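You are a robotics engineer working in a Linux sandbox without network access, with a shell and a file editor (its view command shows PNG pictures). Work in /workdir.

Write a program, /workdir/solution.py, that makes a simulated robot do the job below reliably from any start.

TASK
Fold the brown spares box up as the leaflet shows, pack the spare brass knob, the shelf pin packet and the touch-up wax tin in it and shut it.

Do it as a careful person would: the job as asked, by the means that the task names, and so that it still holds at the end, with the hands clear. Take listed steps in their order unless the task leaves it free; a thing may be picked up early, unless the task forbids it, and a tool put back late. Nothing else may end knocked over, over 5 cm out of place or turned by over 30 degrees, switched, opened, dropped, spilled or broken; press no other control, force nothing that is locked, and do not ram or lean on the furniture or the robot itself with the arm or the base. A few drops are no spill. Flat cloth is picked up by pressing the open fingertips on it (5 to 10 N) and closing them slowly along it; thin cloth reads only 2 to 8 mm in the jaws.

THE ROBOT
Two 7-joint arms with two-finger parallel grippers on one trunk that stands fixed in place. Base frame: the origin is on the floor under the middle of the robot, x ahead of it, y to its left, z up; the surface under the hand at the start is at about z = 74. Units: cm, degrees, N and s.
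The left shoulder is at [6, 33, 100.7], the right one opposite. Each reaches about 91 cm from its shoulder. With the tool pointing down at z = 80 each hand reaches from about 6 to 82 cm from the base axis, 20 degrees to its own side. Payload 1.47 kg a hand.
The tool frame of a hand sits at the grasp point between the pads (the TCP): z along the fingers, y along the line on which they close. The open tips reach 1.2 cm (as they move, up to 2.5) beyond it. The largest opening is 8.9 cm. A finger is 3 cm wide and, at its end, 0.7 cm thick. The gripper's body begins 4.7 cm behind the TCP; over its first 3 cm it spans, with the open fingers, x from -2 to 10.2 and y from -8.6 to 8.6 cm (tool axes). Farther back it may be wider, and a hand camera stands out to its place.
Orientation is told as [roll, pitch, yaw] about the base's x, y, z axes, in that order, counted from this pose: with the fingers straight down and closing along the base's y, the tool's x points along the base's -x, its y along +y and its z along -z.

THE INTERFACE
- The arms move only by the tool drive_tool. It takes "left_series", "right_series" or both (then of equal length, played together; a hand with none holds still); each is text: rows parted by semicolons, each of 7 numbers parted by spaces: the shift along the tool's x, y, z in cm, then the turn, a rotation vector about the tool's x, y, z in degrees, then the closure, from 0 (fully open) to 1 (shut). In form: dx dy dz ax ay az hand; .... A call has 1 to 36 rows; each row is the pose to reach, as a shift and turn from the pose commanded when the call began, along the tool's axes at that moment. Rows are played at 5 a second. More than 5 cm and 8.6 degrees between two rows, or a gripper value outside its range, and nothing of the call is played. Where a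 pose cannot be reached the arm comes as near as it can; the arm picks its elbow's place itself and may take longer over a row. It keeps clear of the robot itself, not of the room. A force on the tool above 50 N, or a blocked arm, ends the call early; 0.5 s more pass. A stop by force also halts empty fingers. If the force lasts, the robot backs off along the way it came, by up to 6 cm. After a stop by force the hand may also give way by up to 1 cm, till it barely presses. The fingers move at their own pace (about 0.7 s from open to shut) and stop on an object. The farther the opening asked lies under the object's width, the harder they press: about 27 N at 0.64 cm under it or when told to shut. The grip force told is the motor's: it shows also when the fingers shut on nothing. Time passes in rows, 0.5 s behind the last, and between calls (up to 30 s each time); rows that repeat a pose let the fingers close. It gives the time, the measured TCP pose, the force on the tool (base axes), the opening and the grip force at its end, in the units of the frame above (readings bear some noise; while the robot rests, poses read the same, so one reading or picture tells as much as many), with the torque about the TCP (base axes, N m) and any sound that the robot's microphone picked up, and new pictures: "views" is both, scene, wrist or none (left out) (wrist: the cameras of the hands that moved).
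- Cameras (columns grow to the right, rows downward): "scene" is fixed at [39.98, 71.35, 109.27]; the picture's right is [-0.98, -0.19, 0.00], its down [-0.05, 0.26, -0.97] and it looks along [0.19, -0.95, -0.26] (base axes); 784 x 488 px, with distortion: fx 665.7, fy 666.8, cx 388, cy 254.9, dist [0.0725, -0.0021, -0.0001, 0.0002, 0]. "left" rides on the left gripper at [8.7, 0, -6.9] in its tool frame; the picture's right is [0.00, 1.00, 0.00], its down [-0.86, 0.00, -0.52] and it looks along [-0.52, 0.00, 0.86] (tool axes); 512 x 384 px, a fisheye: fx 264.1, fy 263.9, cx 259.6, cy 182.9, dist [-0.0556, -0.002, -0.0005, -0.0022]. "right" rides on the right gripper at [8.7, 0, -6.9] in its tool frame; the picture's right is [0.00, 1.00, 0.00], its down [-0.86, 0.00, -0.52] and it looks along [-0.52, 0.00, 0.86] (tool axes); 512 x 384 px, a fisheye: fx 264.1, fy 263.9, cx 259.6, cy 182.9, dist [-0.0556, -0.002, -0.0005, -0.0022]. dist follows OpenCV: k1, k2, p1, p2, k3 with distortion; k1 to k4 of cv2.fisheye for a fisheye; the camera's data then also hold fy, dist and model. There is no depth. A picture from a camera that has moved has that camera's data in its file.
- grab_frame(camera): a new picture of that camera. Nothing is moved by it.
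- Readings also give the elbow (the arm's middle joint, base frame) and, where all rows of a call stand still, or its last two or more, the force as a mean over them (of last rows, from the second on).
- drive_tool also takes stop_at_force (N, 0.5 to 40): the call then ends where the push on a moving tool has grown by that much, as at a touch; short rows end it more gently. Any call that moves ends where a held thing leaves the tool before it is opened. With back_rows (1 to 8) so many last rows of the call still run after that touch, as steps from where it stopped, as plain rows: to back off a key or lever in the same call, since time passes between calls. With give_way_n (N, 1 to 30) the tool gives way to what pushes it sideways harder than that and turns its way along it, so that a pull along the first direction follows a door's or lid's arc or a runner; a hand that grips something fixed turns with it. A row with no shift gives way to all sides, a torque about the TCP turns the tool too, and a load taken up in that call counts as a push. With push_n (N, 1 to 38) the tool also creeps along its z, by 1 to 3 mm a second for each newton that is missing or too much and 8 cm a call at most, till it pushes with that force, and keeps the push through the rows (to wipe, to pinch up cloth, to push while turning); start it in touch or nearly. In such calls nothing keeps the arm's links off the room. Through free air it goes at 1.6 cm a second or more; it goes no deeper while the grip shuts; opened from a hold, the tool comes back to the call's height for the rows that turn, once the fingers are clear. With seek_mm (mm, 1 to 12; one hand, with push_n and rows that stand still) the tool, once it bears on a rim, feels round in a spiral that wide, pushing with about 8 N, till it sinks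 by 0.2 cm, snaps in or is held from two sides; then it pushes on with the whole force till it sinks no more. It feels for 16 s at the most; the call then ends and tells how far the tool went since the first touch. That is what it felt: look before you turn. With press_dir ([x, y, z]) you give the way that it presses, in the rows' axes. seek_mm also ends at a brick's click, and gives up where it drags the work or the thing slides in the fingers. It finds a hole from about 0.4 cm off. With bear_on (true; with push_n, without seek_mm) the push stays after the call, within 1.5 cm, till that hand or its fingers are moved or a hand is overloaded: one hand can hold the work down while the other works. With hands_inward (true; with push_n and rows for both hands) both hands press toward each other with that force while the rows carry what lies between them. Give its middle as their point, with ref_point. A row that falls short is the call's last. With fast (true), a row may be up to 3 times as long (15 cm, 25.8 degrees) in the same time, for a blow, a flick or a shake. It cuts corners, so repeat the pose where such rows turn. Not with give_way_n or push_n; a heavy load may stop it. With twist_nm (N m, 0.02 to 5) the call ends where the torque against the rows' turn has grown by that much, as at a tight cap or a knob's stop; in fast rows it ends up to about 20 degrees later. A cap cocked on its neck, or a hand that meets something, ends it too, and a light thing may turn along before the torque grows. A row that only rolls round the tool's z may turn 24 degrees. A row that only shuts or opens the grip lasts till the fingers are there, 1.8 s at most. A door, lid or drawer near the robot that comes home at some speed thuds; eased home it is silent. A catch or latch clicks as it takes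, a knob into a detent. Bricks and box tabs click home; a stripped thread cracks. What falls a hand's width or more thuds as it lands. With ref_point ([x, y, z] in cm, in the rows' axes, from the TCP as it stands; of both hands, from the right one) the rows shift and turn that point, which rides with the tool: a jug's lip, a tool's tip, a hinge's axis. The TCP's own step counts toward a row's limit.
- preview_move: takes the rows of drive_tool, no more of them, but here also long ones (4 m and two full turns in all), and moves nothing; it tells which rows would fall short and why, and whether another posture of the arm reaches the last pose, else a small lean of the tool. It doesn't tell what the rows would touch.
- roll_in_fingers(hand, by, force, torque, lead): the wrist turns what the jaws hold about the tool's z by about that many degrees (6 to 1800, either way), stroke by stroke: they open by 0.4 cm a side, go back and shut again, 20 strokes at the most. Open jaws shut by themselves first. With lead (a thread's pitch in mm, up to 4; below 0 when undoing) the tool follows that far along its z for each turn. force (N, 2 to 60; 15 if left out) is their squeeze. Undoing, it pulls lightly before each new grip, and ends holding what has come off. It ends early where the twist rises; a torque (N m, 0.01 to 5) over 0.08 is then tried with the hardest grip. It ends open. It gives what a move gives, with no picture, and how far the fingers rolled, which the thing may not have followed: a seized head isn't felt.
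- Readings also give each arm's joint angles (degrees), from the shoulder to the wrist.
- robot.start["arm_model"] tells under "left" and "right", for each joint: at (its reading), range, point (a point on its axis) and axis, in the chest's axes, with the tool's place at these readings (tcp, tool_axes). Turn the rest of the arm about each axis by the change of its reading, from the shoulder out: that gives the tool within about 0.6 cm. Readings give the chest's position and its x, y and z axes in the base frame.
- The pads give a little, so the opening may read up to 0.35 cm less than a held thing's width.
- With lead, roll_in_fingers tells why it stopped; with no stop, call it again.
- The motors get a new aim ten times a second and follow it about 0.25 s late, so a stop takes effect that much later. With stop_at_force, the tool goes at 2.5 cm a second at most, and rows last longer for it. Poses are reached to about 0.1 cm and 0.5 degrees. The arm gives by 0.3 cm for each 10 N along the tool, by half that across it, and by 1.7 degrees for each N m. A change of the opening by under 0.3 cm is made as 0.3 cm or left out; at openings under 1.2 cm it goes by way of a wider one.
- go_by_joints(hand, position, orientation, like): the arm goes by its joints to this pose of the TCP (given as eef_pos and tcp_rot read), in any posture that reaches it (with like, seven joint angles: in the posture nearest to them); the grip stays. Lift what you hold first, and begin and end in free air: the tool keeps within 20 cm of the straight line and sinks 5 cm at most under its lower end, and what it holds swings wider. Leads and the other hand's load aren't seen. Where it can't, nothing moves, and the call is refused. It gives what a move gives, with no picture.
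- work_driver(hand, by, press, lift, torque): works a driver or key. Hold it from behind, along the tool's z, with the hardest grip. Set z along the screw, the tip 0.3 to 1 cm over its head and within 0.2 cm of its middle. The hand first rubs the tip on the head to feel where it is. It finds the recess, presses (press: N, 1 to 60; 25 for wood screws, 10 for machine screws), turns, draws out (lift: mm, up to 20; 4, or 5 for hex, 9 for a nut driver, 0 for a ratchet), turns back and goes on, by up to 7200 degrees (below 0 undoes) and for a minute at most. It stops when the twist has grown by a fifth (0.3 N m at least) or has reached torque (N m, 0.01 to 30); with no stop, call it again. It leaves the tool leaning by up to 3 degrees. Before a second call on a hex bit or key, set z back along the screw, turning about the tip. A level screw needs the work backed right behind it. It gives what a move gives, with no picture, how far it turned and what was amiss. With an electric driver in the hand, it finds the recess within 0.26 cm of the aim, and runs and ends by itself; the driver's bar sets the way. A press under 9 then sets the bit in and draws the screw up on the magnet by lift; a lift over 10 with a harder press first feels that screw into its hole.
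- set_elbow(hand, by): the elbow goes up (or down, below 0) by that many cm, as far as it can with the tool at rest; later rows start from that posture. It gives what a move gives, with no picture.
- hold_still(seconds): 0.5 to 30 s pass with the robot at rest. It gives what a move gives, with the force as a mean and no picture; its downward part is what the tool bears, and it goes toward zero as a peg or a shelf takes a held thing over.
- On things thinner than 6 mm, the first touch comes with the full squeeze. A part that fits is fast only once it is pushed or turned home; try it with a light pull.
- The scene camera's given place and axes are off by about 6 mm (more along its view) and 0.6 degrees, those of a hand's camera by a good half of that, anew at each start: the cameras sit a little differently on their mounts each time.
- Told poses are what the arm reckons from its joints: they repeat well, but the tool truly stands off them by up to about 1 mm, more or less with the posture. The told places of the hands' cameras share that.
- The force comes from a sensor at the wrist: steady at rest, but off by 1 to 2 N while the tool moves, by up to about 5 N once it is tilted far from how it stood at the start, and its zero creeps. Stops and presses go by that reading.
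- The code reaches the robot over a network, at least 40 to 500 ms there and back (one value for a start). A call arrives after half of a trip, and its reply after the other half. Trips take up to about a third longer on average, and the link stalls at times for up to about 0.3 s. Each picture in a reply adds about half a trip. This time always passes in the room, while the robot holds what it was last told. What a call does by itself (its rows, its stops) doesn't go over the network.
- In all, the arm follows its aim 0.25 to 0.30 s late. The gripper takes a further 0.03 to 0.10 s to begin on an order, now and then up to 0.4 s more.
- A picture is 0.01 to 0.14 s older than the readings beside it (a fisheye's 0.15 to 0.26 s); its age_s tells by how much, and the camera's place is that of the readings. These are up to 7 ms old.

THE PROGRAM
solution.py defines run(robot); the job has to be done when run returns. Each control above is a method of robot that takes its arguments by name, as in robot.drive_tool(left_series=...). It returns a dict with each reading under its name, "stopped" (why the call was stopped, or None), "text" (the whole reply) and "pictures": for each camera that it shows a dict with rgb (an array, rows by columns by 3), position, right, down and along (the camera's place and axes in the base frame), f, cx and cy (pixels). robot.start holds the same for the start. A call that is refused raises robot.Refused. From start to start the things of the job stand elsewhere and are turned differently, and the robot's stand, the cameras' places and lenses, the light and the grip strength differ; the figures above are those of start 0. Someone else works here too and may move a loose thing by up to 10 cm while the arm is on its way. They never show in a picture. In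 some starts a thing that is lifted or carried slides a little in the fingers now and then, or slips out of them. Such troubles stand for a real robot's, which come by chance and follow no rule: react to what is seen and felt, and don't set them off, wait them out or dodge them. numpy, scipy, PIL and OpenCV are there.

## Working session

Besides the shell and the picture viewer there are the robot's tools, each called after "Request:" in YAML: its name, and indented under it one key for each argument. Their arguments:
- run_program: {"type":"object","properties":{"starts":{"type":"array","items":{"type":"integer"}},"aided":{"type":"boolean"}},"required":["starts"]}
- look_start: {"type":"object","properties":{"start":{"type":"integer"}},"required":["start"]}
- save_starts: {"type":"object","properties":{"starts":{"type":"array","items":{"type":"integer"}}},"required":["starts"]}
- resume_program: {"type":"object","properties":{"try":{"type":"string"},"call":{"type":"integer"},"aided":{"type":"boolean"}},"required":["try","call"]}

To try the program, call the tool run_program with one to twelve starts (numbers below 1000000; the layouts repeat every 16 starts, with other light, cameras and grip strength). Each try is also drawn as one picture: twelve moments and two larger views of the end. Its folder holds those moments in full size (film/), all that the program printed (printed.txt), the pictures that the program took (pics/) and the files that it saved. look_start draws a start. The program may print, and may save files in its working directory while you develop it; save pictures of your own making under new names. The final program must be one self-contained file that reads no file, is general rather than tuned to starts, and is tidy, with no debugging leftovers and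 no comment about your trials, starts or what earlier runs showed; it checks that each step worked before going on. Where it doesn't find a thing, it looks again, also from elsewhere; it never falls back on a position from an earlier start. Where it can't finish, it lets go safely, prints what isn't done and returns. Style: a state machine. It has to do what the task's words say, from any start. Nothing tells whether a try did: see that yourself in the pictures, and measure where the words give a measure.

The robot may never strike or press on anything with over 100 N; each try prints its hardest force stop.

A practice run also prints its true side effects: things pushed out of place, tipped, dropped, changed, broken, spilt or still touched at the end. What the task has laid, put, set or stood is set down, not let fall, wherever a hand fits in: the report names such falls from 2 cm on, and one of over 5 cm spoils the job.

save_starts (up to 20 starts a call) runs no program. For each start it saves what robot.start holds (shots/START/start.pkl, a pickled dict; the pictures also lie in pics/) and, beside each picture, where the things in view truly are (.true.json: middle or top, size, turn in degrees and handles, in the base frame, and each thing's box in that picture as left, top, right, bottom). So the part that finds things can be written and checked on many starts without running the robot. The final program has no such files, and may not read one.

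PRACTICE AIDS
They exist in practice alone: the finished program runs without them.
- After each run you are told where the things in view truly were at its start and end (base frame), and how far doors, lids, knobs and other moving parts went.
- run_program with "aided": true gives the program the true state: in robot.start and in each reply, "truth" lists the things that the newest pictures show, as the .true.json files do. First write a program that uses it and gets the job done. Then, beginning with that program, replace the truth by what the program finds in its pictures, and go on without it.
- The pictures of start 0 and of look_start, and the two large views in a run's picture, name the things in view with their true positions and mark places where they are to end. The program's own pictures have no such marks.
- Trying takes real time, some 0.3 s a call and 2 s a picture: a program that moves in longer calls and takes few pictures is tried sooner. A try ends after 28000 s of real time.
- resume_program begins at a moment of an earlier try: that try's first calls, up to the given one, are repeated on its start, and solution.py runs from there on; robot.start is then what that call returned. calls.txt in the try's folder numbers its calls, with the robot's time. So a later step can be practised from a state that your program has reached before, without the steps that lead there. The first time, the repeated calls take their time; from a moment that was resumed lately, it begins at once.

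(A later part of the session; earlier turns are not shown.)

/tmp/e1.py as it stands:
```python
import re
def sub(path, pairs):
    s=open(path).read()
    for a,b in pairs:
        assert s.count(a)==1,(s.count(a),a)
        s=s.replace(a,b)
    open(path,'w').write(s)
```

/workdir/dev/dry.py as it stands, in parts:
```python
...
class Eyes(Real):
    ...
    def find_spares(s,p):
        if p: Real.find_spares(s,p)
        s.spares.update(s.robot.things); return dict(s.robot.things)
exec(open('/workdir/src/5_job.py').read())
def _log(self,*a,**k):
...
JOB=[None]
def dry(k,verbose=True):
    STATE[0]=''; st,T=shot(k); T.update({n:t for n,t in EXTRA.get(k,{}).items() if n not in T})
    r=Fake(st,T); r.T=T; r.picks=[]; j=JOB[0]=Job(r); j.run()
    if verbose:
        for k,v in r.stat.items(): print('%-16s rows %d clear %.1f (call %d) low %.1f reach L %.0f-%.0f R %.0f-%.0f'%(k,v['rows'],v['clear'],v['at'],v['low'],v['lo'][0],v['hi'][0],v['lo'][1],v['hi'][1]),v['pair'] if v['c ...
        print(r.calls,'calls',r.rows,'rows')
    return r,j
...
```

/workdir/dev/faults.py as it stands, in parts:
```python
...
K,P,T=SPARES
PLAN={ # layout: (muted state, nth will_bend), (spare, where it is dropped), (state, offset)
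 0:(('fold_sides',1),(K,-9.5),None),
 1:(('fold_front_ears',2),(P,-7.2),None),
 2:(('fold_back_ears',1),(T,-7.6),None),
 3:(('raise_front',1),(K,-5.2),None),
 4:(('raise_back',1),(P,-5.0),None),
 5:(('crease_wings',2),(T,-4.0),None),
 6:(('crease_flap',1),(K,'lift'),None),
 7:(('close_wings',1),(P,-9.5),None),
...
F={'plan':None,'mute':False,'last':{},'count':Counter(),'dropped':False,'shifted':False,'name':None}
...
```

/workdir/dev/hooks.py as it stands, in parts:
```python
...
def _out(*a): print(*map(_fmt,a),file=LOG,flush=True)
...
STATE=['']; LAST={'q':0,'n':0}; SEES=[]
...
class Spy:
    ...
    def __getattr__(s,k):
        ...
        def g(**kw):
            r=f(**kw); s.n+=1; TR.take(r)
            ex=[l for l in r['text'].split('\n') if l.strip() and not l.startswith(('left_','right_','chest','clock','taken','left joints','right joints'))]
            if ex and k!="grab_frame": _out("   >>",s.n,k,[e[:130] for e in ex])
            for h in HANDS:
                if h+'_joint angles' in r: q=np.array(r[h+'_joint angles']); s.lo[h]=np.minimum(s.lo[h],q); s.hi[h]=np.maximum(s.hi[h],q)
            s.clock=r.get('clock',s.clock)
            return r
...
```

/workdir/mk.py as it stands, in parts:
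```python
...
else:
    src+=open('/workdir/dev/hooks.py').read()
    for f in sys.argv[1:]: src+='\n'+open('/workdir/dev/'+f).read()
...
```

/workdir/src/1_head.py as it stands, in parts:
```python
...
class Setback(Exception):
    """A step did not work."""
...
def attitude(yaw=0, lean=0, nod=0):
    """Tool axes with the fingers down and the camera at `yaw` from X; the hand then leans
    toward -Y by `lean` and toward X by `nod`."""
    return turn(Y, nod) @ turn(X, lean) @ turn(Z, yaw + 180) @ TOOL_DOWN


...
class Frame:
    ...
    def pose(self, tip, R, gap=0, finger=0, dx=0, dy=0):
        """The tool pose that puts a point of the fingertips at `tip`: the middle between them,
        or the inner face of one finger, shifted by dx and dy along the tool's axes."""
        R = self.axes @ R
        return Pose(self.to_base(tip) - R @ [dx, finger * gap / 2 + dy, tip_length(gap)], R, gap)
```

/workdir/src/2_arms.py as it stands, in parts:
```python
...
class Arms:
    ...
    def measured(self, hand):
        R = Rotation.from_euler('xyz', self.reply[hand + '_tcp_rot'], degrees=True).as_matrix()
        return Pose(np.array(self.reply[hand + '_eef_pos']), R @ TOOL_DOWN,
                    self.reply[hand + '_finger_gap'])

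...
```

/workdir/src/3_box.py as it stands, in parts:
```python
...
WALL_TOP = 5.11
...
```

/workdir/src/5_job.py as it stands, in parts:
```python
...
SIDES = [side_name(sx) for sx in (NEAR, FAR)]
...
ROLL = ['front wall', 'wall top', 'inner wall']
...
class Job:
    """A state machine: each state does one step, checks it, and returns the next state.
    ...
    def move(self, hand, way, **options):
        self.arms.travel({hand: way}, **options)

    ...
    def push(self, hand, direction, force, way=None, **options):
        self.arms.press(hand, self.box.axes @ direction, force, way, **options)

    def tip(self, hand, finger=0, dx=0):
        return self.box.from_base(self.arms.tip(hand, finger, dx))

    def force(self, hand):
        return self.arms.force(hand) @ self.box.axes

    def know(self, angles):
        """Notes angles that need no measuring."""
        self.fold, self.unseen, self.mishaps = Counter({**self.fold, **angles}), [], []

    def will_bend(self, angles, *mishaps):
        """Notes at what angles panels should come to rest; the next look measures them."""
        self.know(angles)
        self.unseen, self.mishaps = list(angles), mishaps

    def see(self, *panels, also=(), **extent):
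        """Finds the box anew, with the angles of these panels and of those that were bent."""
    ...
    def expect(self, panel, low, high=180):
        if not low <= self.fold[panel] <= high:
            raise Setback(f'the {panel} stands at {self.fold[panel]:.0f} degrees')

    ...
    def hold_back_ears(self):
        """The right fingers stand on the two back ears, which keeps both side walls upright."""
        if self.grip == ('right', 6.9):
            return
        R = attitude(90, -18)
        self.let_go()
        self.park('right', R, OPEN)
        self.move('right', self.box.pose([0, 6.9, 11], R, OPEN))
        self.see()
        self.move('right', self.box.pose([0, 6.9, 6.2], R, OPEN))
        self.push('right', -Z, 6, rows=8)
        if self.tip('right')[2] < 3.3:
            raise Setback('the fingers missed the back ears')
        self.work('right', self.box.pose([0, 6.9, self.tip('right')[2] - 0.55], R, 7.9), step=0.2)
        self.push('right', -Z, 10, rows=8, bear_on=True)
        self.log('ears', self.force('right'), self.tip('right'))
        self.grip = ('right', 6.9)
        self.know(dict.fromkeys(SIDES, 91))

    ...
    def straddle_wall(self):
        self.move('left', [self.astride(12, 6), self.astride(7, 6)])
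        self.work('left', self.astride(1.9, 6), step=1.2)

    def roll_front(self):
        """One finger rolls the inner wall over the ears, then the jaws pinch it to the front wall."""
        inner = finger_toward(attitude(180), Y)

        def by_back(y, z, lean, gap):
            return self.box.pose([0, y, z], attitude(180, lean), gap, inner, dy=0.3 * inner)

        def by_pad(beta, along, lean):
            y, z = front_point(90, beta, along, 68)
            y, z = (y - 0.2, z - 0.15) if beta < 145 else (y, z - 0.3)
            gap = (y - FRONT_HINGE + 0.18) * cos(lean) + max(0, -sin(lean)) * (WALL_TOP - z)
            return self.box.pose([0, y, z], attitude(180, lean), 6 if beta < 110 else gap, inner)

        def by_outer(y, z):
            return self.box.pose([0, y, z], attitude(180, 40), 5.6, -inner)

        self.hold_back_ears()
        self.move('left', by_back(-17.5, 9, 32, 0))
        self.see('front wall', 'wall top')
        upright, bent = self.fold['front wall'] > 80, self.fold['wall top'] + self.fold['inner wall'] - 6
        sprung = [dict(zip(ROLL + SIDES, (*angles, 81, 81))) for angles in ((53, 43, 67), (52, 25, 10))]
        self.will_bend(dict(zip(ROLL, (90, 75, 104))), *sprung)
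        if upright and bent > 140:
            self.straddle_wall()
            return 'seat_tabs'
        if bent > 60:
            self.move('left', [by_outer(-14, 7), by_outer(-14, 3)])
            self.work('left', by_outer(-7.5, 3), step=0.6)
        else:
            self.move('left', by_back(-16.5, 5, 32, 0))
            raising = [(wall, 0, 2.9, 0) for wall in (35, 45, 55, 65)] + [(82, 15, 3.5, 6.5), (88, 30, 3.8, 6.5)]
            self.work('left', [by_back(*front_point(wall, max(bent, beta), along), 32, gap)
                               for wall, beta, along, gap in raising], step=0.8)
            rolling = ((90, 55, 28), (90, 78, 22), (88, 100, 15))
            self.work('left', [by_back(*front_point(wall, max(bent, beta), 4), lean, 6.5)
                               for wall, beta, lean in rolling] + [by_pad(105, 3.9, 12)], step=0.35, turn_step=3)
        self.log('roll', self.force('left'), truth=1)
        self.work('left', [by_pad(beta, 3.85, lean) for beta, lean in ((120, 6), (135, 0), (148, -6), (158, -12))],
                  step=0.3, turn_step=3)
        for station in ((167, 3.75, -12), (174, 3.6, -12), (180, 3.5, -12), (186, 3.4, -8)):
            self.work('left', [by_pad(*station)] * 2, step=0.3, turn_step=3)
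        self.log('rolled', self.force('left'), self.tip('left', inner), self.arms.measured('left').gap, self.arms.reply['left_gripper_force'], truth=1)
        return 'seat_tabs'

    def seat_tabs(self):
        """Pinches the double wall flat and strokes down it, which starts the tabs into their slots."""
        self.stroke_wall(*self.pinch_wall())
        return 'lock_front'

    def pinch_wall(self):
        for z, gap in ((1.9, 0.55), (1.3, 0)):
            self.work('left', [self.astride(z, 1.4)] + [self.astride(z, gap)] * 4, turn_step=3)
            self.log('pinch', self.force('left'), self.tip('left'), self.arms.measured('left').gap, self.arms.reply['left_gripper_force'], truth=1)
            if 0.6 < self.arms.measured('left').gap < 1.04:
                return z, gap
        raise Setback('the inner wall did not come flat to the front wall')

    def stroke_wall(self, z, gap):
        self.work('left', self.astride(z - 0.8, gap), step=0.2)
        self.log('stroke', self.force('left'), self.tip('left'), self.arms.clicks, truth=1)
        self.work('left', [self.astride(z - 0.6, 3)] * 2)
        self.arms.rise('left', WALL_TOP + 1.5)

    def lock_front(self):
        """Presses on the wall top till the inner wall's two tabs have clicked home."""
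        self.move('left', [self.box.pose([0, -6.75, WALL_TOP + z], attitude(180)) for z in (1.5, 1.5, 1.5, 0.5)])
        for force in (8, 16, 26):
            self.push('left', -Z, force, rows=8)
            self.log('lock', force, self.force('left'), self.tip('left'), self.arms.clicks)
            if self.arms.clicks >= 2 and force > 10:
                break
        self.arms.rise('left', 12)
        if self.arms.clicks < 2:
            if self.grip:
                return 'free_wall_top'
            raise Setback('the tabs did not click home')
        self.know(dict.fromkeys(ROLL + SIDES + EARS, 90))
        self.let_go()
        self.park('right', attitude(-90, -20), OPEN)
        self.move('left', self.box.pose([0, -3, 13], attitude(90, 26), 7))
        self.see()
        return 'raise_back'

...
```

```bash
cd /workdir && cat > /tmp/p1.py <<'EOF'
exec(open('/tmp/e1.py').read())
sub('src/5_job.py',[
("        self.push('right', -Z, 10, rows=8, bear_on=True)\n","        self.push('right', -Z, 18, rows=10, bear_on=True)\n"),
("""        self.see('front wall', 'wall top')
        upright, bent = self.fold['front wall'] > 80, self.fold['wall top'] + self.fold['inner wall'] - 6
        sprung = [dict(zip(ROLL + SIDES, (*angles, 81, 81))) for angles in ((53, 43, 67), (52, 25, 10))]
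        self.will_bend(dict(zip(ROLL, (90, 75, 104))), *sprung)
""","""        self.see(*ROLL)
        upright, bent = self.fold['front wall'] > 80, self.fold['wall top'] + self.fold['inner wall'] - 6
        self.will_roll()
"""),
("""        self.log('roll', self.force('left'), truth=1)
""","""        self.log('roll', self.force('left'), self.force('right'), self.tip('right'), truth=1)
        if self.force('right')[2] < 4:
            raise Setback('the box slid from under the right fingers')
"""),
("""    def roll_front(self):
""","""    def will_roll(self):
        \"\"\"Till its tabs have clicked home, the rolled wall may spring open at any time.\"\"\"
        sprung = ((53, 50, 62, 91, 91), (53, 50, 62, 81, 81), (52, 20, 5, 81, 81))
        self.know({'wall top': 75, 'inner wall': 104})
        self.will_bend({'front wall': 90}, *(dict(zip(ROLL + SIDES, angles)) for angles in sprung))

    def check_roll(self):
        self.see()
        self.expect('front wall', 80)
        self.will_roll()

    def roll_front(self):
"""),
("""        self.stroke_wall(*self.pinch_wall())
""","""        self.push('right', -Z, 8, bear_on=True)
        self.log('eased', self.force('right'), self.tip('right'))
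        self.stroke_wall(*self.pinch_wall())
"""),
("""        self.move('left', [self.box.pose([0, -6.75, WALL_TOP + z], attitude(180)) for z in (1.5, 1.5, 1.5, 0.5)])
""","""        if self.arms.clicks < 2:
            self.check_roll()
        self.move('left', [self.box.pose([0, -6.75, WALL_TOP + z], attitude(180)) for z in (1.5, 1.5, 1.5, 0.5)])
"""),
("""        self.straddle_wall()
        pinch = self.pinch_wall()
""","""        self.check_roll()
        self.straddle_wall()
        pinch = self.pinch_wall()
"""),
("""            if 0.6 < self.arms.measured('left').gap < 1.04:
""","""            if 0.75 < self.arms.measured('left').gap < 1.04:
"""),
])
EOF
python /tmp/p1.py; grep -h "^pinch" runs/04[459]_*/log.txt runs/050_*/log.txt | grep "FW=9" | awk '{print $8}' | sort | uniq -c | tr '\n' ';'; cat dev/dry.py | head -70
```

```text
      1 0.77;      3 0.93;     13 0.94;      6 0.95;     20 0.96;      9 0.97;      1 1.03;      1 1.12;exec(open('/workdir/dev/vis.py').read())
STATE=['']
def spheres(p,R,gap):
    L=[(0,s*(gap/2+0.4),z,r) for s in(-1,1) for z,r in((0,1.4),(-2.5,1.7))]+[(0,s*(gap/2*0.6+3.6),-5.5,2.1) for s in(-1,1)]+[(0,s*2,-9,4.2) for s in (-1,1)]+[(0,0,z,4.8) for z in(-13,-17,-21,-25)]+[(8.7,0,-7.5,2.4),(6,0,-11,2),(9.5,0,-10.5,2)]
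    L=np.array(L,float); return p+L[:,:3]@R.T,L[:,3]
class Fake:
    Refused=RuntimeError
    def __init__(s,st,T):
        s.st=st; s.P={'left':Pose(np.array([43,17,100.]),TOOL_DOWN,OPEN),'right':Pose(np.array([43,-17,100.]),TOOL_DOWN,OPEN)}; s.stat={}; s.held=None
        s.things={n:Frame(*T[n]['centre'][:2],T[n]['yaw']) for n in SPARES}; s.start=s.rep(); s.calls=0; s.rows=0; s.trace=[]
    def rep(s,text=''):
        r={'stopped':None,'text':text}
        for h,(p,R,g) in s.P.items():
            f=np.zeros(3)
            if STATE[0]=="slide_blank" and p[2]<77: f=JOB[0].box.axes@Y*(-7 if h=="left" else 7)
            if STATE[0]=="start_sides" and p[2]<81 and abs(JOB[0].box.from_base(p)[0])<14.6: f=JOB[0].box.axes@X*(1 if h=='left' else -1)*np.interp((p+R[:,2]*tip_length(g))[2]-74.22,[.67,1.49,2.48],[26,19,12])
            if STATE[0]=="start_sides": p=p+max(0,74.22-(p+R[:,2]*tip_length(g))[2])*Z
            if STATE[0]=='pack' and h=='left':
                if g<0.6 and not s.held and p[2]<80: s.held=min(s.things,key=lambda n:np.linalg.norm(s.things[n].origin-p))
                if g>0.6: s.held=None
                if s.held: g=SPARES[s.held].width; s.things[s.held]=Frame(*(p+R[:,2]*tip_length(g))[:2],s.things[s.held].yaw)
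            if STATE[0] in('seat_tabs','free_wall_top') and h=='left': g=max(g,0.96)
            r.update({h+'_eef_pos':p,h+'_tcp_rot':Rotation.from_matrix(R@TOOL_DOWN).as_euler('xyz',degrees=True),h+'_finger_gap':g,h+'_ft_force':f,h+'_gripper_force':20})
        return r
    def check(s):
        st=s.stat.setdefault(STATE[0],dict(clear=99,lo=[99,99],hi=[0,0],low=99,far=0,rows=0)); st['rows']+=1
        (a,ra),(b,rb)=[spheres(*s.P[h]) for h in HANDS]
        D=(np.linalg.norm(a[:,None]-b[None],axis=-1)-ra[:,None]-rb[None]); d=D.min()
        if d<st['clear']: st['clear']=d; st['at']=s.calls; i,k=np.unravel_index(D.argmin(),D.shape); st['pair']=(int(i),int(k),JOB[0].box.from_base(a[i]).round().tolist(),JOB[0].box.from_base(b[k]).round().tolist()) if JOB[0].box else None
        st['low']=min(st['low'],(a[4:,2]-ra[4:]).min()-74,(b[4:,2]-rb[4:]).min()-74)
        for i,h in enumerate(HANDS):
            w=wrist_reach(h,*s.P[h][:2]); st['lo'][i]=min(st['lo'][i],w); st['hi'][i]=max(st['hi'][i],w)
        s.trace.append((STATE[0],dict(s.P),JOB[0].box))
    def drive_tool(s,left_series=None,right_series=None,**kw):
        s.calls+=1; P0=dict(s.P); S={h:np.array([r.split() for r in t.split(';')],float) for h,t in(('left',left_series),('right',right_series)) if t}
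        for i in range(len(next(iter(S.values())))):
            s.rows+=1
            for h,rows in S.items():
                r=rows[i]; p=P0[h].p+P0[h].R@r[:3]; R=P0[h].R@Rotation.from_rotvec(r[3:6],degrees=True).as_matrix()
                assert np.linalg.norm(p-s.P[h].p)<5 and angle_between(R,s.P[h].R)<8.6,(STATE,h,angle_between(R,s.P[h].R))
                s.P[h]=Pose(p,R,np.interp(r[6],[0,.25,.5,.75,.9,1],[OPEN,6.69,4.4,2.21,.8,0]))
            s.check()
        return s.rep('click, click' if STATE[0]=='lock_front' and 'free_wall_top' in s.stat else '')
    def go_by_joints(s,**k): return s.rep()
    def hold_still(s,**k): return s.rep()
    def grab_frame(s,camera): return s.st
Real=Eyes
class Eyes(Real):
    def view(s,h): return Real.view(s,h) if STATE[0]=='survey' else None
    def find_box(s,pics,box,guesses,panels=(),*k,**kw):
        if STATE[0]=='survey': b=s.robot.T['brown spares box']; box=Frame(*b['centre'][:2],b['yaw']%360)
        return box,guesses[0]
    def calibrate(s,v,b): return b
    def find_spares(s,p):
        if p: Real.find_spares(s,p)
        s.spares.update(s.robot.things); return dict(s.robot.things)
exec(open('/workdir/src/5_job.py').read())
def _log(self,*a,**k):
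    if a[0]=='==': STATE[0]=a[1]
    if a[0]=='FAILED': print('   ',*a)
    if a[0]=='pick': self.robot.picks.append('%s h%.0f n%d r%.1f'%(a[1].split()[-1],a[3][0],a[3][1],a[3][3]))
Job.log=_log
JOB=[None]
def dry(k,verbose=True):
    STATE[0]=''; st,T=shot(k); T.update({n:t for n,t in EXTRA.get(k,{}).items() if n not in T})
    r=Fake(st,T); r.T=T; r.picks=[]; j=JOB[0]=Job(r); j.run()
    if verbose:
        for k,v in r.stat.items(): print('%-16s rows %d clear %.1f (call %d) low %.1f reach L %.0f-%.0f R %.0f-%.0f'%(k,v['rows'],v['clear'],v['at'],v['low'],v['lo'][0],v['hi'][0],v['lo'][1],v['hi'][1]),v['pair'] if v['clear']<5 else '')
        print(r.calls,'calls',r.rows,'rows')
    return r,j
```

```bash
cd /workdir && python - <<'EOF'
exec(open('/tmp/e1.py').read())
sub('src/5_job.py',[("if 0.75 < self.arms","if 0.82 < self.arms")])
sub('dev/dry.py',[("    def find_spares(s,p):","    def find_spares(s,p,handled=()):"),
("            if STATE[0]=='pack' and h=='left':","            if STATE[0]=='roll_front' and h=='right' and p[2]<82 and JOB[0].grip==('right',6.9): f=18*Z\n            if STATE[0]=='pack' and h=='left':")])
s=open('dev/faults.py').read()
a=s.index('PLAN={'); b=s.index('F={')
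s=s[:a]+"""PLAN={ # layout: (muted state, nth will_bend), (spare, where it is dropped), (state, offset)
 2:(None,(T,-7.6),None),
 3:(('raise_front',1),None,None),
 4:(None,None,('midroll',)),
 5:(None,None,('rolled',)),
 6:(None,None,('noholder',)),
}
"""+s[b:]+'''
_log0=Job.log
def _log1(self,*a,**k):
    _log0(self,*a,**k)
    o=F['plan'] and F['plan'][2]
    if o and not F['shifted']:
        if (o[0],a[0]) in (('midroll','roll'),('rolled','rolled')):
            F['shifted']=True; _out('FAULT: let go'); raise Setback('injected')
        if (o[0],a[0])==('noholder','ears'):
            F['shifted']=True; _out('FAULT: weak holder'); self.push('right',-Z,3,rows=10,bear_on=True)
Job.log=_log1
'''
open('dev/faults.py','w').write(s)
sub('dev/hooks.py',[("'taken','left joints'","'taken','stops so far','left joints'")])
EOF
python dev/dry.py 0 2>&1 | tail -22; python mk.py faults.py
```

```text
The box is folded, packed and shut.
survey           rows 4 clear 19.8 (call 1) low 29.4 reach L 39-40 R 39-41 
slide_blank      rows 69 clear 19.7 (call 3) low 5.9 reach L 40-52 R 33-41 
calibrate        rows 87 clear 9.0 (call 19) low 15.2 reach L 37-62 R 39-51 
start_sides      rows 56 clear 12.4 (call 34) low 3.6 reach L 37-42 R 48-56 
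fold_sides       rows 166 clear 3.3 (call 46) low 4.8 reach L 39-58 R 39-45 (12, 12, [8.0, 2.0, 12.0], [8.0, 10.0, 12.0])
fold_front_ears  rows 99 clear 5.9 (call 61) low 4.8 reach L 35-57 R 39-39 
fold_back_ears   rows 145 clear 7.3 (call 81) low 4.6 reach L 42-46 R 26-53 
raise_front      rows 156 clear 5.4 (call 108) low 4.7 reach L 40-47 R 39-44 
roll_front       rows 110 clear 4.3 (call 125) low 5.6 reach L 41-58 R 39-44 (9, 8, [-0.0, -2.0, 21.0], [-0.0, 11.0, 20.0])
seat_tabs        rows 21 clear 5.9 (call 130) low 6.9 reach L 54-56 R 39-39 
lock_front       rows 96 clear 6.7 (call 135) low 9.2 reach L 50-55 R 39-44 
free_wall_top    rows 54 clear 5.5 (call 140) low 7.0 reach L 54-55 R 39-40 
raise_back       rows 125 clear 2.4 (call 177) low 4.8 reach L 51-51 R 34-51 (12, 2, [-0.0, 3.0, 14.0], [-2.0, 8.0, 17.0])
crease_wings     rows 164 clear 6.6 (call 183) low 6.0 reach L 51-51 R 24-60 
crease_flap      rows 87 clear 1.4 (call 194) low 6.0 reach L 42-51 R 34-48 (14, 6, [-0.0, 2.0, 17.0], [3.0, 8.0, 20.0])
pack             rows 247 clear 11.6 (call 221) low 6.0 reach L 42-63 R 48-48 
close_wings      rows 130 clear 7.2 (call 241) low 4.0 reach L 35-48 R 48-60 
tuck_flap        rows 112 clear 4.5 (call 260) low 5.3 reach L 41-56 R 39-50 (12, 7, [0.0, 3.0, 15.0], [2.0, 14.0, 13.0])
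267 calls 1928 rows
0 edge 43.0 work (52 -15 181) hiL:pack=63 ['knob h300 n0 r0.8', 'packet h-107 n0 r2.0', 'tin h340 n0 r0.6']
1818 lines
```

Request:
run_program:
  starts: [64,80,57,73,50,51,52,53,54,59,60,62]
  aided: true

```text
start 64: the program crashed; ended at 370 s after 196 calls; force stops 0; side effects: spares box right back ear is still touched; spares box left back ear is still touched; picture: runs/051_start64/film.png
truly, at the start (base frame, cm): brown spares box middle [60.2, -16.4, 74.1], turned 159.0 degrees; spare brass knob middle [55.8, 15.2, 75.8], turned -113.0 degrees; brown spares box inside top [60.2, -16.6, 74.3], turned 159.0 degrees; shelf pin packet middle [63.0, 12.1, 75.3], turned -107.0 degrees; touch-up wax tin middle [70.2, 9.1, 75.3], turned -113.0 degrees; brown spares box right back ear middle [47.0, -21.6, 74.1], turned to 0.0 degrees (shut 90.0, open 0.0); brown spares box right side middle [50.3, -12.7, 74.1], turned to -0.0 degrees (shut 90.0, open 0.0); brown spares box right lid wing middle [44.7, -30.8, 74.1], turned to 0.0 degrees (shut 90.0, open 0.0); brown spares box back wall middle [56.8, -25.4, 74.1], turned to -0.0 degrees (shut 90.0, open 0.0); brown spares box right front ear middle [53.8, -3.6, 74.1], turned to -0.0 degrees (shut 90.0, open 0.0); brown spares box lid middle [53.7, -33.9, 74.1], turned to -0.0 degrees (shut 90.0, open 0.0); brown spares box front wall middle [63.6, -7.5, 74.1], turned to -0.0 degrees (shut 90.0, open 0.0); brown spares box lid flap middle [50.6, -41.9, 74.1], turned to 0.0 degrees (shut 90.0, open 0.0); brown spares box wall top middle [64.6, -4.9, 74.1], turned to -0.0 degrees (shut 90.0, open 0.0); brown spares box left back ear middle [66.7, -29.0, 74.1], turned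 to 0.0 degrees (shut 90.0, open 0.0); spares dish middle [63.0, 12.1, 74.7], turned -113.0 degrees
truly, at the end (base frame, cm): brown spares box middle [49.3, -13.6, 74.2], turned -177.0 degrees; spare brass knob middle [55.8, 15.2, 75.8], turned -113.0 degrees; brown spares box inside top [49.3, -13.7, 74.3], turned -177.0 degrees; shelf pin packet middle [63.0, 12.1, 75.3], turned -107.0 degrees; touch-up wax tin middle [70.2, 9.1, 75.3], turned -113.0 degrees; brown spares box back wall middle [49.8, -23.1, 74.1], turned to 0.0 degrees (shut 90.0, open 0.0); brown spares box left back ear middle [55.1, -19.7, 76.5], turned to 99.0 degrees (shut 90.0, open 0.0); brown spares box right back ear middle [44.2, -20.6, 76.5], turned to 91.6 degrees (shut 90.0, open 0.0); brown spares box wall top middle [48.9, -6.7, 79.0], turned to 84.1 degrees (shut 90.0, open 0.0); brown spares box left side middle [57.4, -13.1, 76.6], turned to 90.3 degrees (shut 90.0, open 0.0); brown spares box lid middle [50.3, -32.2, 74.1], turned to -0.0 degrees (shut 90.0, open 0.0); brown spares box inner wall middle [48.9, -7.1, 76.7], turned to 95.0 degrees (shut 90.0, open 0.0); brown spares box front wall middle [48.9, -6.4, 76.6], turned to 89.4 degrees (shut 90.0, open 0.0); brown spares box left lid wing middle [59.8, -31.9, 74.2], turned to 0.0 degrees (shut 90.0, open 0.0); brown spares box right side middle [41.2, -14.0, 76.6], turned to 90.8 degrees (shut 90.0, open 0.0); brown spares box right lid wing middle [40.8, -33.0, 74.2], turned to 0.0 degrees (shut 90.0, open 0.0)
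truly, parts that move: brown spares box right back ear turns from 90 (shut) to 0 (open) degrees: 0 at the start, -12.3 to 150.9 on the way, 91.6 at the end; brown spares box right side turns from 90 (shut) to 0 (open) degrees: -0 at the start, -0.9 to 142.2 on the way, 90.8 at the end; brown spares box right lid wing turns from 90 (shut) to 0 (open) degrees: 0 at the start, 0 to 0 on the way, 0 at the end; brown spares box back wall turns from 90 (shut) to 0 (open) degrees: -0 at the start, -0.4 to 1.5 on the way, 0 at the end; brown spares box right front ear turns from 90 (shut) to 0 (open) degrees: -0 at the start, -12 to 146.6 on the way, 89.6 at the end; brown spares box lid turns from 90 (shut) to 0 (open) degrees: -0 at the start, -0.2 to 0.3 on the way, -0 at the end; brown spares box front wall turns from 90 (shut) to 0 (open) degrees: -0 at the start, -0 to 93.9 on the way, 89.4 at the end; brown spares box lid flap turns from 90 (shut) to 0 (open) degrees: 0 at the start, 0 to 0.2 on the way, 0.2 at the end
Traceback (most recent call last):
  File "solution.py", line 1752, in run
    try: job.run()
         ~~~~~~~^^
  File "solution.py", line 767, in run
    state = getattr(self, state)()
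  File "solution.py", line 1306, in lock_front
    self.let_go()
    ~~~~~~~~~~~^^
  File "solution.py", line 853, in let_go
    self.work(hand, self.arms.shifted(hand, 2 * Z), step=0.7)
    ~~~~~~~~~^^^^^^^^^^^^^^^^^^^^^^^^^^^^^^^^^^^^^^^^^^^^^^^^
  File "solution.py", line 1802, in work
    return _work(self,hand,way,**k)
  File "solution.py", line 806, in work
    self.arms.work({hand: way}, **options)
    ~~~~~~~~~~~~~~^^^^^^^^^^^^^^^^^^^^^^^^
  File "solution.py", line 209, in work
    stopped = self.drive(ways, **options)
  File "solution.py", line 1779, in drive
    if not F['mute']: return _drive(self,ways,**k)
                             ~~~~~~^^^^^^^^^^^^^^^
  File "solution.py", line 201, in drive
    return self.drive(rest, step, turn_step, **options)
           ~~~~~~~~~~^^^^^^^^^^^^^^^^^^^^^^^^^^^^^^^^^^
TypeError: drive() takes 2 positional arguments but 4 were given

start 80: the program crashed; ended at 532 s after 280 calls; force stops 0; side effects: none; picture: runs/051_start80/film.png
truly, at the start (base frame, cm): brown spares box middle [60.2, -16.4, 74.1], turned 159.0 degrees; spare brass knob middle [55.8, 15.2, 75.8], turned -113.0 degrees; brown spares box inside top [60.2, -16.6, 74.3], turned 159.0 degrees; shelf pin packet middle [63.0, 12.1, 75.3], turned -107.0 degrees; touch-up wax tin middle [70.2, 9.1, 75.3], turned -113.0 degrees; brown spares box right back ear middle [47.0, -21.6, 74.1], turned to 0.0 degrees (shut 90.0, open 0.0); brown spares box right side middle [50.3, -12.7, 74.1], turned to -0.0 degrees (shut 90.0, open 0.0); brown spares box right lid wing middle [44.7, -30.8, 74.1], turned to 0.0 degrees (shut 90.0, open 0.0); spares dish middle [63.0, 12.1, 74.7], turned -113.0 degrees; brown spares box back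 wall middle [56.8, -25.4, 74.1], turned to -0.0 degrees (shut 90.0, open 0.0); brown spares box lid middle [53.7, -33.9, 74.1], turned to -0.0 degrees (shut 90.0, open 0.0); brown spares box right front ear middle [53.8, -3.6, 74.1], turned to -0.0 degrees (shut 90.0, open 0.0); brown spares box lid flap middle [50.6, -41.9, 74.1], turned to 0.0 degrees (shut 90.0, open 0.0); brown spares box front wall middle [63.6, -7.5, 74.1], turned to -0.0 degrees (shut 90.0, open 0.0); brown spares box inner wall middle [65.5, -2.4, 74.1], turned to 0.0 degrees (shut 90.0, open 0.0); brown spares box left back ear middle [66.7, -29.0, 74.1], turned to 0.0 degrees (shut 90.0, open 0.0)
truly, at the end (base frame, cm): brown spares box middle [53.5, -13.7, 74.1], turned 178.0 degrees; spare brass knob middle [55.8, 15.2, 75.8], turned -113.0 degrees; brown spares box inside top [53.5, -13.8, 74.3], turned 178.0 degrees; shelf pin packet middle [63.0, 12.1, 75.3], turned -107.0 degrees; touch-up wax tin middle [70.2, 9.1, 75.3], turned -113.0 degrees; brown spares box wall top middle [53.7, -6.8, 79.0], turned to 81.4 degrees (shut 90.0, open 0.0); brown spares box inner wall middle [53.7, -7.2, 76.7], turned to 97.7 degrees (shut 90.0, open 0.0); brown spares box front wall middle [53.7, -6.5, 76.6], turned to 89.5 degrees (shut 90.0, open 0.0); brown spares box right front ear middle [48.4, -6.7, 76.6], turned to 89.6 degrees (shut 90.0, open 0.0); brown spares box right side middle [45.3, -13.4, 76.6], turned to 88.8 degrees (shut 90.0, open 0.0); brown spares box left side middle [61.6, -13.9, 76.6], turned to 91.5 degrees (shut 90.0, open 0.0); brown spares box right back ear middle [47.8, -20.4, 76.6], turned to 89.2 degrees (shut 90.0, open 0.0); brown spares box left back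 ear middle [58.7, -20.6, 76.5], turned to 89.6 degrees (shut 90.0, open 0.0); brown spares box back wall middle [53.3, -22.6, 75.8], turned to 43.2 degrees (shut 90.0, open 0.0); brown spares box lid flap middle [53.0, -33.9, 88.6], turned to 48.4 degrees (shut 90.0, open 0.0); brown spares box lid middle [53.1, -29.1, 82.0], turned to 0.3 degrees (shut 90.0, open 0.0)
truly, parts that move: brown spares box right back ear turns from 90 (shut) to 0 (open) degrees: 0 at the start, -13.7 to 152.1 on the way, 89.2 at the end; brown spares box right side turns from 90 (shut) to 0 (open) degrees: -0 at the start, -0.8 to 142.8 on the way, 88.8 at the end; brown spares box right lid wing turns from 90 (shut) to 0 (open) degrees: 0 at the start, 0 to 105.2 on the way, 52.5 at the end; brown spares box back wall turns from 90 (shut) to 0 (open) degrees: -0 at the start, -0.4 to 90.5 on the way, 43.2 at the end; brown spares box lid turns from 90 (shut) to 0 (open) degrees: -0 at the start, -0.2 to 10.8 on the way, 0.3 at the end; brown spares box right front ear turns from 90 (shut) to 0 (open) degrees: -0 at the start, -13.4 to 145.5 on the way, 89.6 at the end; brown spares box lid flap turns from 90 (shut) to 0 (open) degrees: 0 at the start, 0 to 98 on the way, 48.4 at the end; brown spares box front wall turns from 90 (shut) to 0 (open) degrees: -0 at the start, -0 to 93.1 on the way, 89.5 at the end
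FAILED roll_front the box slid from under the right fingers call 177
Traceback (most recent call last):
  File "solution.py", line 1752, in run
    try: job.run()
         ~~~~~~~^^
  File "solution.py", line 767, in run
    state = getattr(self, state)()
  File "solution.py", line 1409, in crease_flap
    self.let_go()
    ~~~~~~~~~~~^^
  File "solution.py", line 854, in let_go
    self.arms.rise(hand, 13)
    ~~~~~~~~~~~~~~^^^^^^^^^^
  File "solution.py", line 240, in rise
    self.travel({hand: self.shifted(hand, lift * Z, gap)})
    ~~~~~~~~~~~^^^^^^^^^^^^^^^^^^^^^^^^^^^^^^^^^^^^^^^^^^^
  File "solution.py", line 215, in travel
    self.work(ways, **options)
    ~~~~~~~~~^^^^^^^^^^^^^^^^^
  File "solution.py", line 209, in work
    stopped = self.drive(ways, **options)
  File "solution.py", line 1779, in drive
    if not F['mute']: return _drive(self,ways,**k)
                             ~~~~~~^^^^^^^^^^^^^^^
  File "solution.py", line 201, in drive
    return self.drive(rest, step, turn_step, **options)
           ~~~~~~~~~~^^^^^^^^^^^^^^^^^^^^^^^^^^^^^^^^^^
TypeError: drive() takes 2 positional arguments but 4 were given

start 57: the program crashed; ended at 536 s after 248 calls; force stops 0; side effects: none; picture: runs/051_start57/film.png
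truly, at the start (base frame, cm): brown spares box middle [64.3, -5.3, 74.1], turned -174.0 degrees; spare brass knob middle [72.8, 30.0, 75.8], turned -114.0 degrees; brown spares box inside top [64.3, -5.4, 74.3], turned -174.0 degrees; shelf pin packet middle [80.0, 26.9, 75.3], turned -108.0 degrees; touch-up wax tin middle [87.1, 23.7, 75.3], turned -114.0 degrees; brown spares box right side middle [53.8, -6.4, 74.1], turned to -0.0 degrees (shut 90.0, open 0.0); brown spares box right back ear middle [54.8, -15.9, 74.1], turned to 0.0 degrees (shut 90.0, open 0.0); brown spares box right front ear middle [52.8, 3.3, 74.1], turned to -0.0 degrees (shut 90.0, open 0.0); brown spares box right lid wing middle [56.8, -25.1, 74.1], turned to 0.0 degrees (shut 90.0, open 0.0); brown spares box inner wall middle [62.7, 9.7, 74.1], turned to 0.0 degrees (shut 90.0, open 0.0); brown spares box back wall middle [65.3, -14.8, 74.1], turned to -0.0 degrees (shut 90.0, open 0.0); brown spares box front wall middle [63.3, 4.3, 74.1], turned to -0.0 degrees (shut 90.0, open 0.0); brown spares box wall top middle [63.0, 7.0, 74.1], turned to -0.0 degrees (shut 90.0, open 0.0); brown spares box lid middle [66.3, -23.8, 74.1], turned to 0.0 degrees (shut 90.0, open 0.0)
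truly, at the end (base frame, cm): brown spares box middle [53.8, -4.5, 74.1], turned -176.0 degrees; spare brass knob middle [72.8, 30.0, 75.8], turned -114.0 degrees; brown spares box inside top [53.8, -4.7, 74.3], turned -176.0 degrees; shelf pin packet middle [80.0, 26.9, 75.3], turned -108.0 degrees; touch-up wax tin middle [87.1, 23.7, 75.3], turned -114.0 degrees; brown spares box inner wall middle [53.3, 2.0, 76.6], turned to 93.9 degrees (shut 90.0, open 0.0); brown spares box front wall middle [53.2, 2.7, 76.6], turned to 89.4 degrees (shut 90.0, open 0.0); brown spares box wall top middle [53.3, 2.3, 79.0], turned to 85.2 degrees (shut 90.0, open 0.0); brown spares box right side middle [45.7, -5.1, 76.6], turned to 91.5 degrees (shut 90.0, open 0.0); brown spares box left side middle [62.0, -3.9, 76.6], turned to 89.0 degrees (shut 90.0, open 0.0); brown spares box right back ear middle [48.9, -11.8, 76.5], turned to 88.4 degrees (shut 90.0, open 0.0); brown spares box left back ear middle [59.8, -10.9, 76.6], turned to 89.9 degrees (shut 90.0, open 0.0); brown spares box back wall middle [54.5, -13.4, 75.8], turned to 43.1 degrees (shut 90.0, open 0.0); brown spares box lid flap middle [55.3, -24.6, 88.5], turned to 51.1 degrees (shut 90.0, open 0.0); brown spares box lid middle [55.0, -19.9, 82.0], turned to 0.3 degrees (shut 90.0, open 0.0); brown spares box right lid wing middle [46.2, -19.8, 83.3], turned to 53.0 degrees (shut 90.0, open 0.0)
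truly, parts that move: brown spares box right side turns from 90 (shut) to 0 (open) degrees: -0 at the start, -1.2 to 143.2 on the way, 91.5 at the end; brown spares box right back ear turns from 90 (shut) to 0 (open) degrees: 0 at the start, -14.5 to 151.3 on the way, 88.4 at the end; brown spares box right front ear turns from 90 (shut) to 0 (open) degrees: -0 at the start, -14.2 to 146.7 on the way, 89.6 at the end; brown spares box right lid wing turns from 90 (shut) to 0 (open) degrees: 0 at the start, 0 to 105.1 on the way, 53 at the end; brown spares box inner wall turns from 90 (shut) to 0 (open) degrees: 0 at the start, -0.1 to 101.3 on the way, 93.9 at the end; brown spares box back wall turns from 90 (shut) to 0 (open) degrees: -0 at the start, -0.7 to 90.5 on the way, 43.1 at the end; brown spares box front wall turns from 90 (shut) to 0 (open) degrees: -0 at the start, -0.1 to 92.9 on the way, 89.4 at the end; brown spares box wall top turns from 90 (shut) to 0 (open) degrees: -0 at the start, -0.1 to 97.8 on the way, 85.2 at the end
Traceback (most recent call last):
  File "solution.py", line 1752, in run
    try: job.run()
         ~~~~~~~^^
  File "solution.py", line 767, in run
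    state = getattr(self, state)()
  File "solution.py", line 1409, in crease_flap
    self.let_go()
    ~~~~~~~~~~~^^
  File "solution.py", line 853, in let_go
    self.work(hand, self.arms.shifted(hand, 2 * Z), step=0.7)
    ~~~~~~~~~^^^^^^^^^^^^^^^^^^^^^^^^^^^^^^^^^^^^^^^^^^^^^^^^
  File "solution.py", line 1802, in work
    return _work(self,hand,way,**k)
  File "solution.py", line 806, in work
    self.arms.work({hand: way}, **options)
    ~~~~~~~~~~~~~~^^^^^^^^^^^^^^^^^^^^^^^^
  File "solution.py", line 209, in work
    stopped = self.drive(ways, **options)
  File "solution.py", line 1779, in drive
    if not F['mute']: return _drive(self,ways,**k)
                             ~~~~~~^^^^^^^^^^^^^^^
  File "solution.py", line 201, in drive
    return self.drive(rest, step, turn_step, **options)
           ~~~~~~~~~~^^^^^^^^^^^^^^^^^^^^^^^^^^^^^^^^^^
TypeError: drive() takes 2 positional arguments but 4 were given

start 73: the program crashed; ended at 339 s after 181 calls; force stops 0; side effects: spares box front is still touched; spares box inner is still touched; spares box back is still touched; spares box right back ear is still touched; spares box left back ear is still touched; picture: runs/051_start73/film.png
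truly, at the start (base frame, cm): brown spares box middle [64.3, -5.3, 74.1], turned -174.0 degrees; spare brass knob middle [72.8, 30.0, 75.8], turned -114.0 degrees; brown spares box inside top [64.3, -5.4, 74.3], turned -174.0 degrees; shelf pin packet middle [80.0, 26.9, 75.3], turned -108.0 degrees; touch-up wax tin middle [87.1, 23.7, 75.3], turned -114.0 degrees; brown spares box right side middle [53.8, -6.4, 74.1], turned to -0.0 degrees (shut 90.0, open 0.0); brown spares box right front ear middle [52.8, 3.3, 74.1], turned to -0.0 degrees (shut 90.0, open 0.0); brown spares box right back ear middle [54.8, -15.9, 74.1], turned to 0.0 degrees (shut 90.0, open 0.0); brown spares box front wall middle [63.3, 4.3, 74.1], turned to -0.0 degrees (shut 90.0, open 0.0); brown spares box back wall middle [65.3, -14.8, 74.1], turned to -0.0 degrees (shut 90.0, open 0.0); brown spares box right lid wing middle [56.8, -25.1, 74.1], turned to 0.0 degrees (shut 90.0, open 0.0); brown spares box wall top middle [63.0, 7.0, 74.1], turned to -0.0 degrees (shut 90.0, open 0.0); brown spares box inner wall middle [62.7, 9.7, 74.1], turned to 0.0 degrees (shut 90.0, open 0.0); brown spares box lid middle [66.3, -23.8, 74.1], turned to 0.0 degrees (shut 90.0, open 0.0); brown spares box left side middle [74.8, -4.2, 74.1], turned to -0.0 degrees (shut 90.0, open 0.0); brown spares box left front ear middle [73.7, 5.5, 74.1], turned to -0.0 degrees (shut 90.0, open 0.0)
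truly, at the end (base frame, cm): brown spares box middle [57.1, -5.5, 74.2], turned -179.0 degrees; spare brass knob middle [72.8, 30.0, 75.8], turned -114.0 degrees; brown spares box inside top [57.1, -5.7, 74.3], turned -179.0 degrees; shelf pin packet middle [80.0, 26.9, 75.3], turned -108.0 degrees; touch-up wax tin middle [87.1, 23.7, 75.3], turned -114.0 degrees; brown spares box wall top middle [57.0, 1.2, 79.1], turned to 81.2 degrees (shut 90.0, open 0.0); brown spares box inner wall middle [57.0, 1.0, 76.8], turned to 99.2 degrees (shut 90.0, open 0.0); brown spares box front wall middle [56.9, 1.6, 76.6], turned to 90.1 degrees (shut 90.0, open 0.0); brown spares box back wall middle [57.2, -15.1, 74.1], turned to 0.3 degrees (shut 90.0, open 0.0); brown spares box right back ear middle [51.6, -11.9, 76.6], turned to 102.0 degrees (shut 90.0, open 0.0); brown spares box left front ear middle [62.1, 1.4, 76.6], turned to 89.7 degrees (shut 90.0, open 0.0); brown spares box left back ear middle [62.6, -11.7, 76.5], turned to 101.5 degrees (shut 90.0, open 0.0); brown spares box right side middle [48.9, -5.7, 76.6], turned to 88.8 degrees (shut 90.0, open 0.0); brown spares box left side middle [65.1, -5.4, 76.6], turned to 91.4 degrees (shut 90.0, open 0.0); brown spares box lid middle [57.3, -24.2, 74.1], turned to 0.0 degrees (shut 90.0, open 0.0); brown spares box right lid wing middle [47.8, -24.6, 74.2], turned to 0.0 degrees (shut 90.0, open 0.0)
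truly, parts that move: brown spares box right side turns from 90 (shut) to 0 (open) degrees: -0 at the start, -0.2 to 141.6 on the way, 88.8 at the end; brown spares box right front ear turns from 90 (shut) to 0 (open) degrees: -0 at the start, -11 to 145.6 on the way, 89.8 at the end; brown spares box right back ear turns from 90 (shut) to 0 (open) degrees: 0 at the start, -11.3 to 149.2 on the way, 102 at the end; brown spares box front wall turns from 90 (shut) to 0 (open) degrees: -0 at the start, -0 to 93.1 on the way, 90.1 at the end; brown spares box back wall turns from 90 (shut) to 0 (open) degrees: -0 at the start, -0.4 to 2.3 on the way, 0.3 at the end; brown spares box right lid wing turns from 90 (shut) to 0 (open) degrees: 0 at the start, 0 to 0 on the way, 0 at the end; brown spares box wall top turns from 90 (shut) to 0 (open) degrees: -0 at the start, -0 to 98.6 on the way, 81.2 at the end; brown spares box inner wall turns from 90 (shut) to 0 (open) degrees: 0 at the start, 0 to 99.9 on the way, 99.2 at the end
Traceback (most recent call last):
  File "solution.py", line 1752, in run
    try: job.run()
         ~~~~~~~^^
  File "solution.py", line 767, in run
    state = getattr(self, state)()
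  File "solution.py", line 1271, in seat_tabs
    self.push('right', -Z, 8, bear_on=True)
    ~~~~~~~~~^^^^^^^^^^^^^^^^^^^^^^^^^^^^^^
  File "solution.py", line 809, in push
    self.arms.press(hand, self.box.axes @ direction, force, way, **options)
    ~~~~~~~~~~~~~~~^^^^^^^^^^^^^^^^^^^^^^^^^^^^^^^^^^^^^^^^^^^^^^^^^^^^^^^^
  File "solution.py", line 1782, in press
    if not F['mute']: return _press(self,*a,**k)
                             ~~~~~~^^^^^^^^^^^^^
  File "solution.py", line 226, in press
    self.work({hand: way or [aim] * rows}, push_n=force,
    ~~~~~~~~~^^^^^^^^^^^^^^^^^^^^^^^^^^^^^^^^^^^^^^^^^^^
  File "solution.py", line 209, in work
    stopped = self.drive(ways, **options)
  File "solution.py", line 1779, in drive
    if not F['mute']: return _drive(self,ways,**k)
                             ~~~~~~^^^^^^^^^^^^^^^
  File "solution.py", line 201, in drive
    return self.drive(rest, step, turn_step, **options)
           ~~~~~~~~~~^^^^^^^^^^^^^^^^^^^^^^^^^^^^^^^^^^
TypeError: drive() takes 2 positional arguments but 4 were given

start 50: the program crashed; ended at 364 s after 178 calls; force stops 0; side effects: spares box front is still touched; spares box inner is still touched; spares box back is still touched; spares box right back ear is still touched; spares box left back ear is still touched; picture: runs/051_start50/film.png
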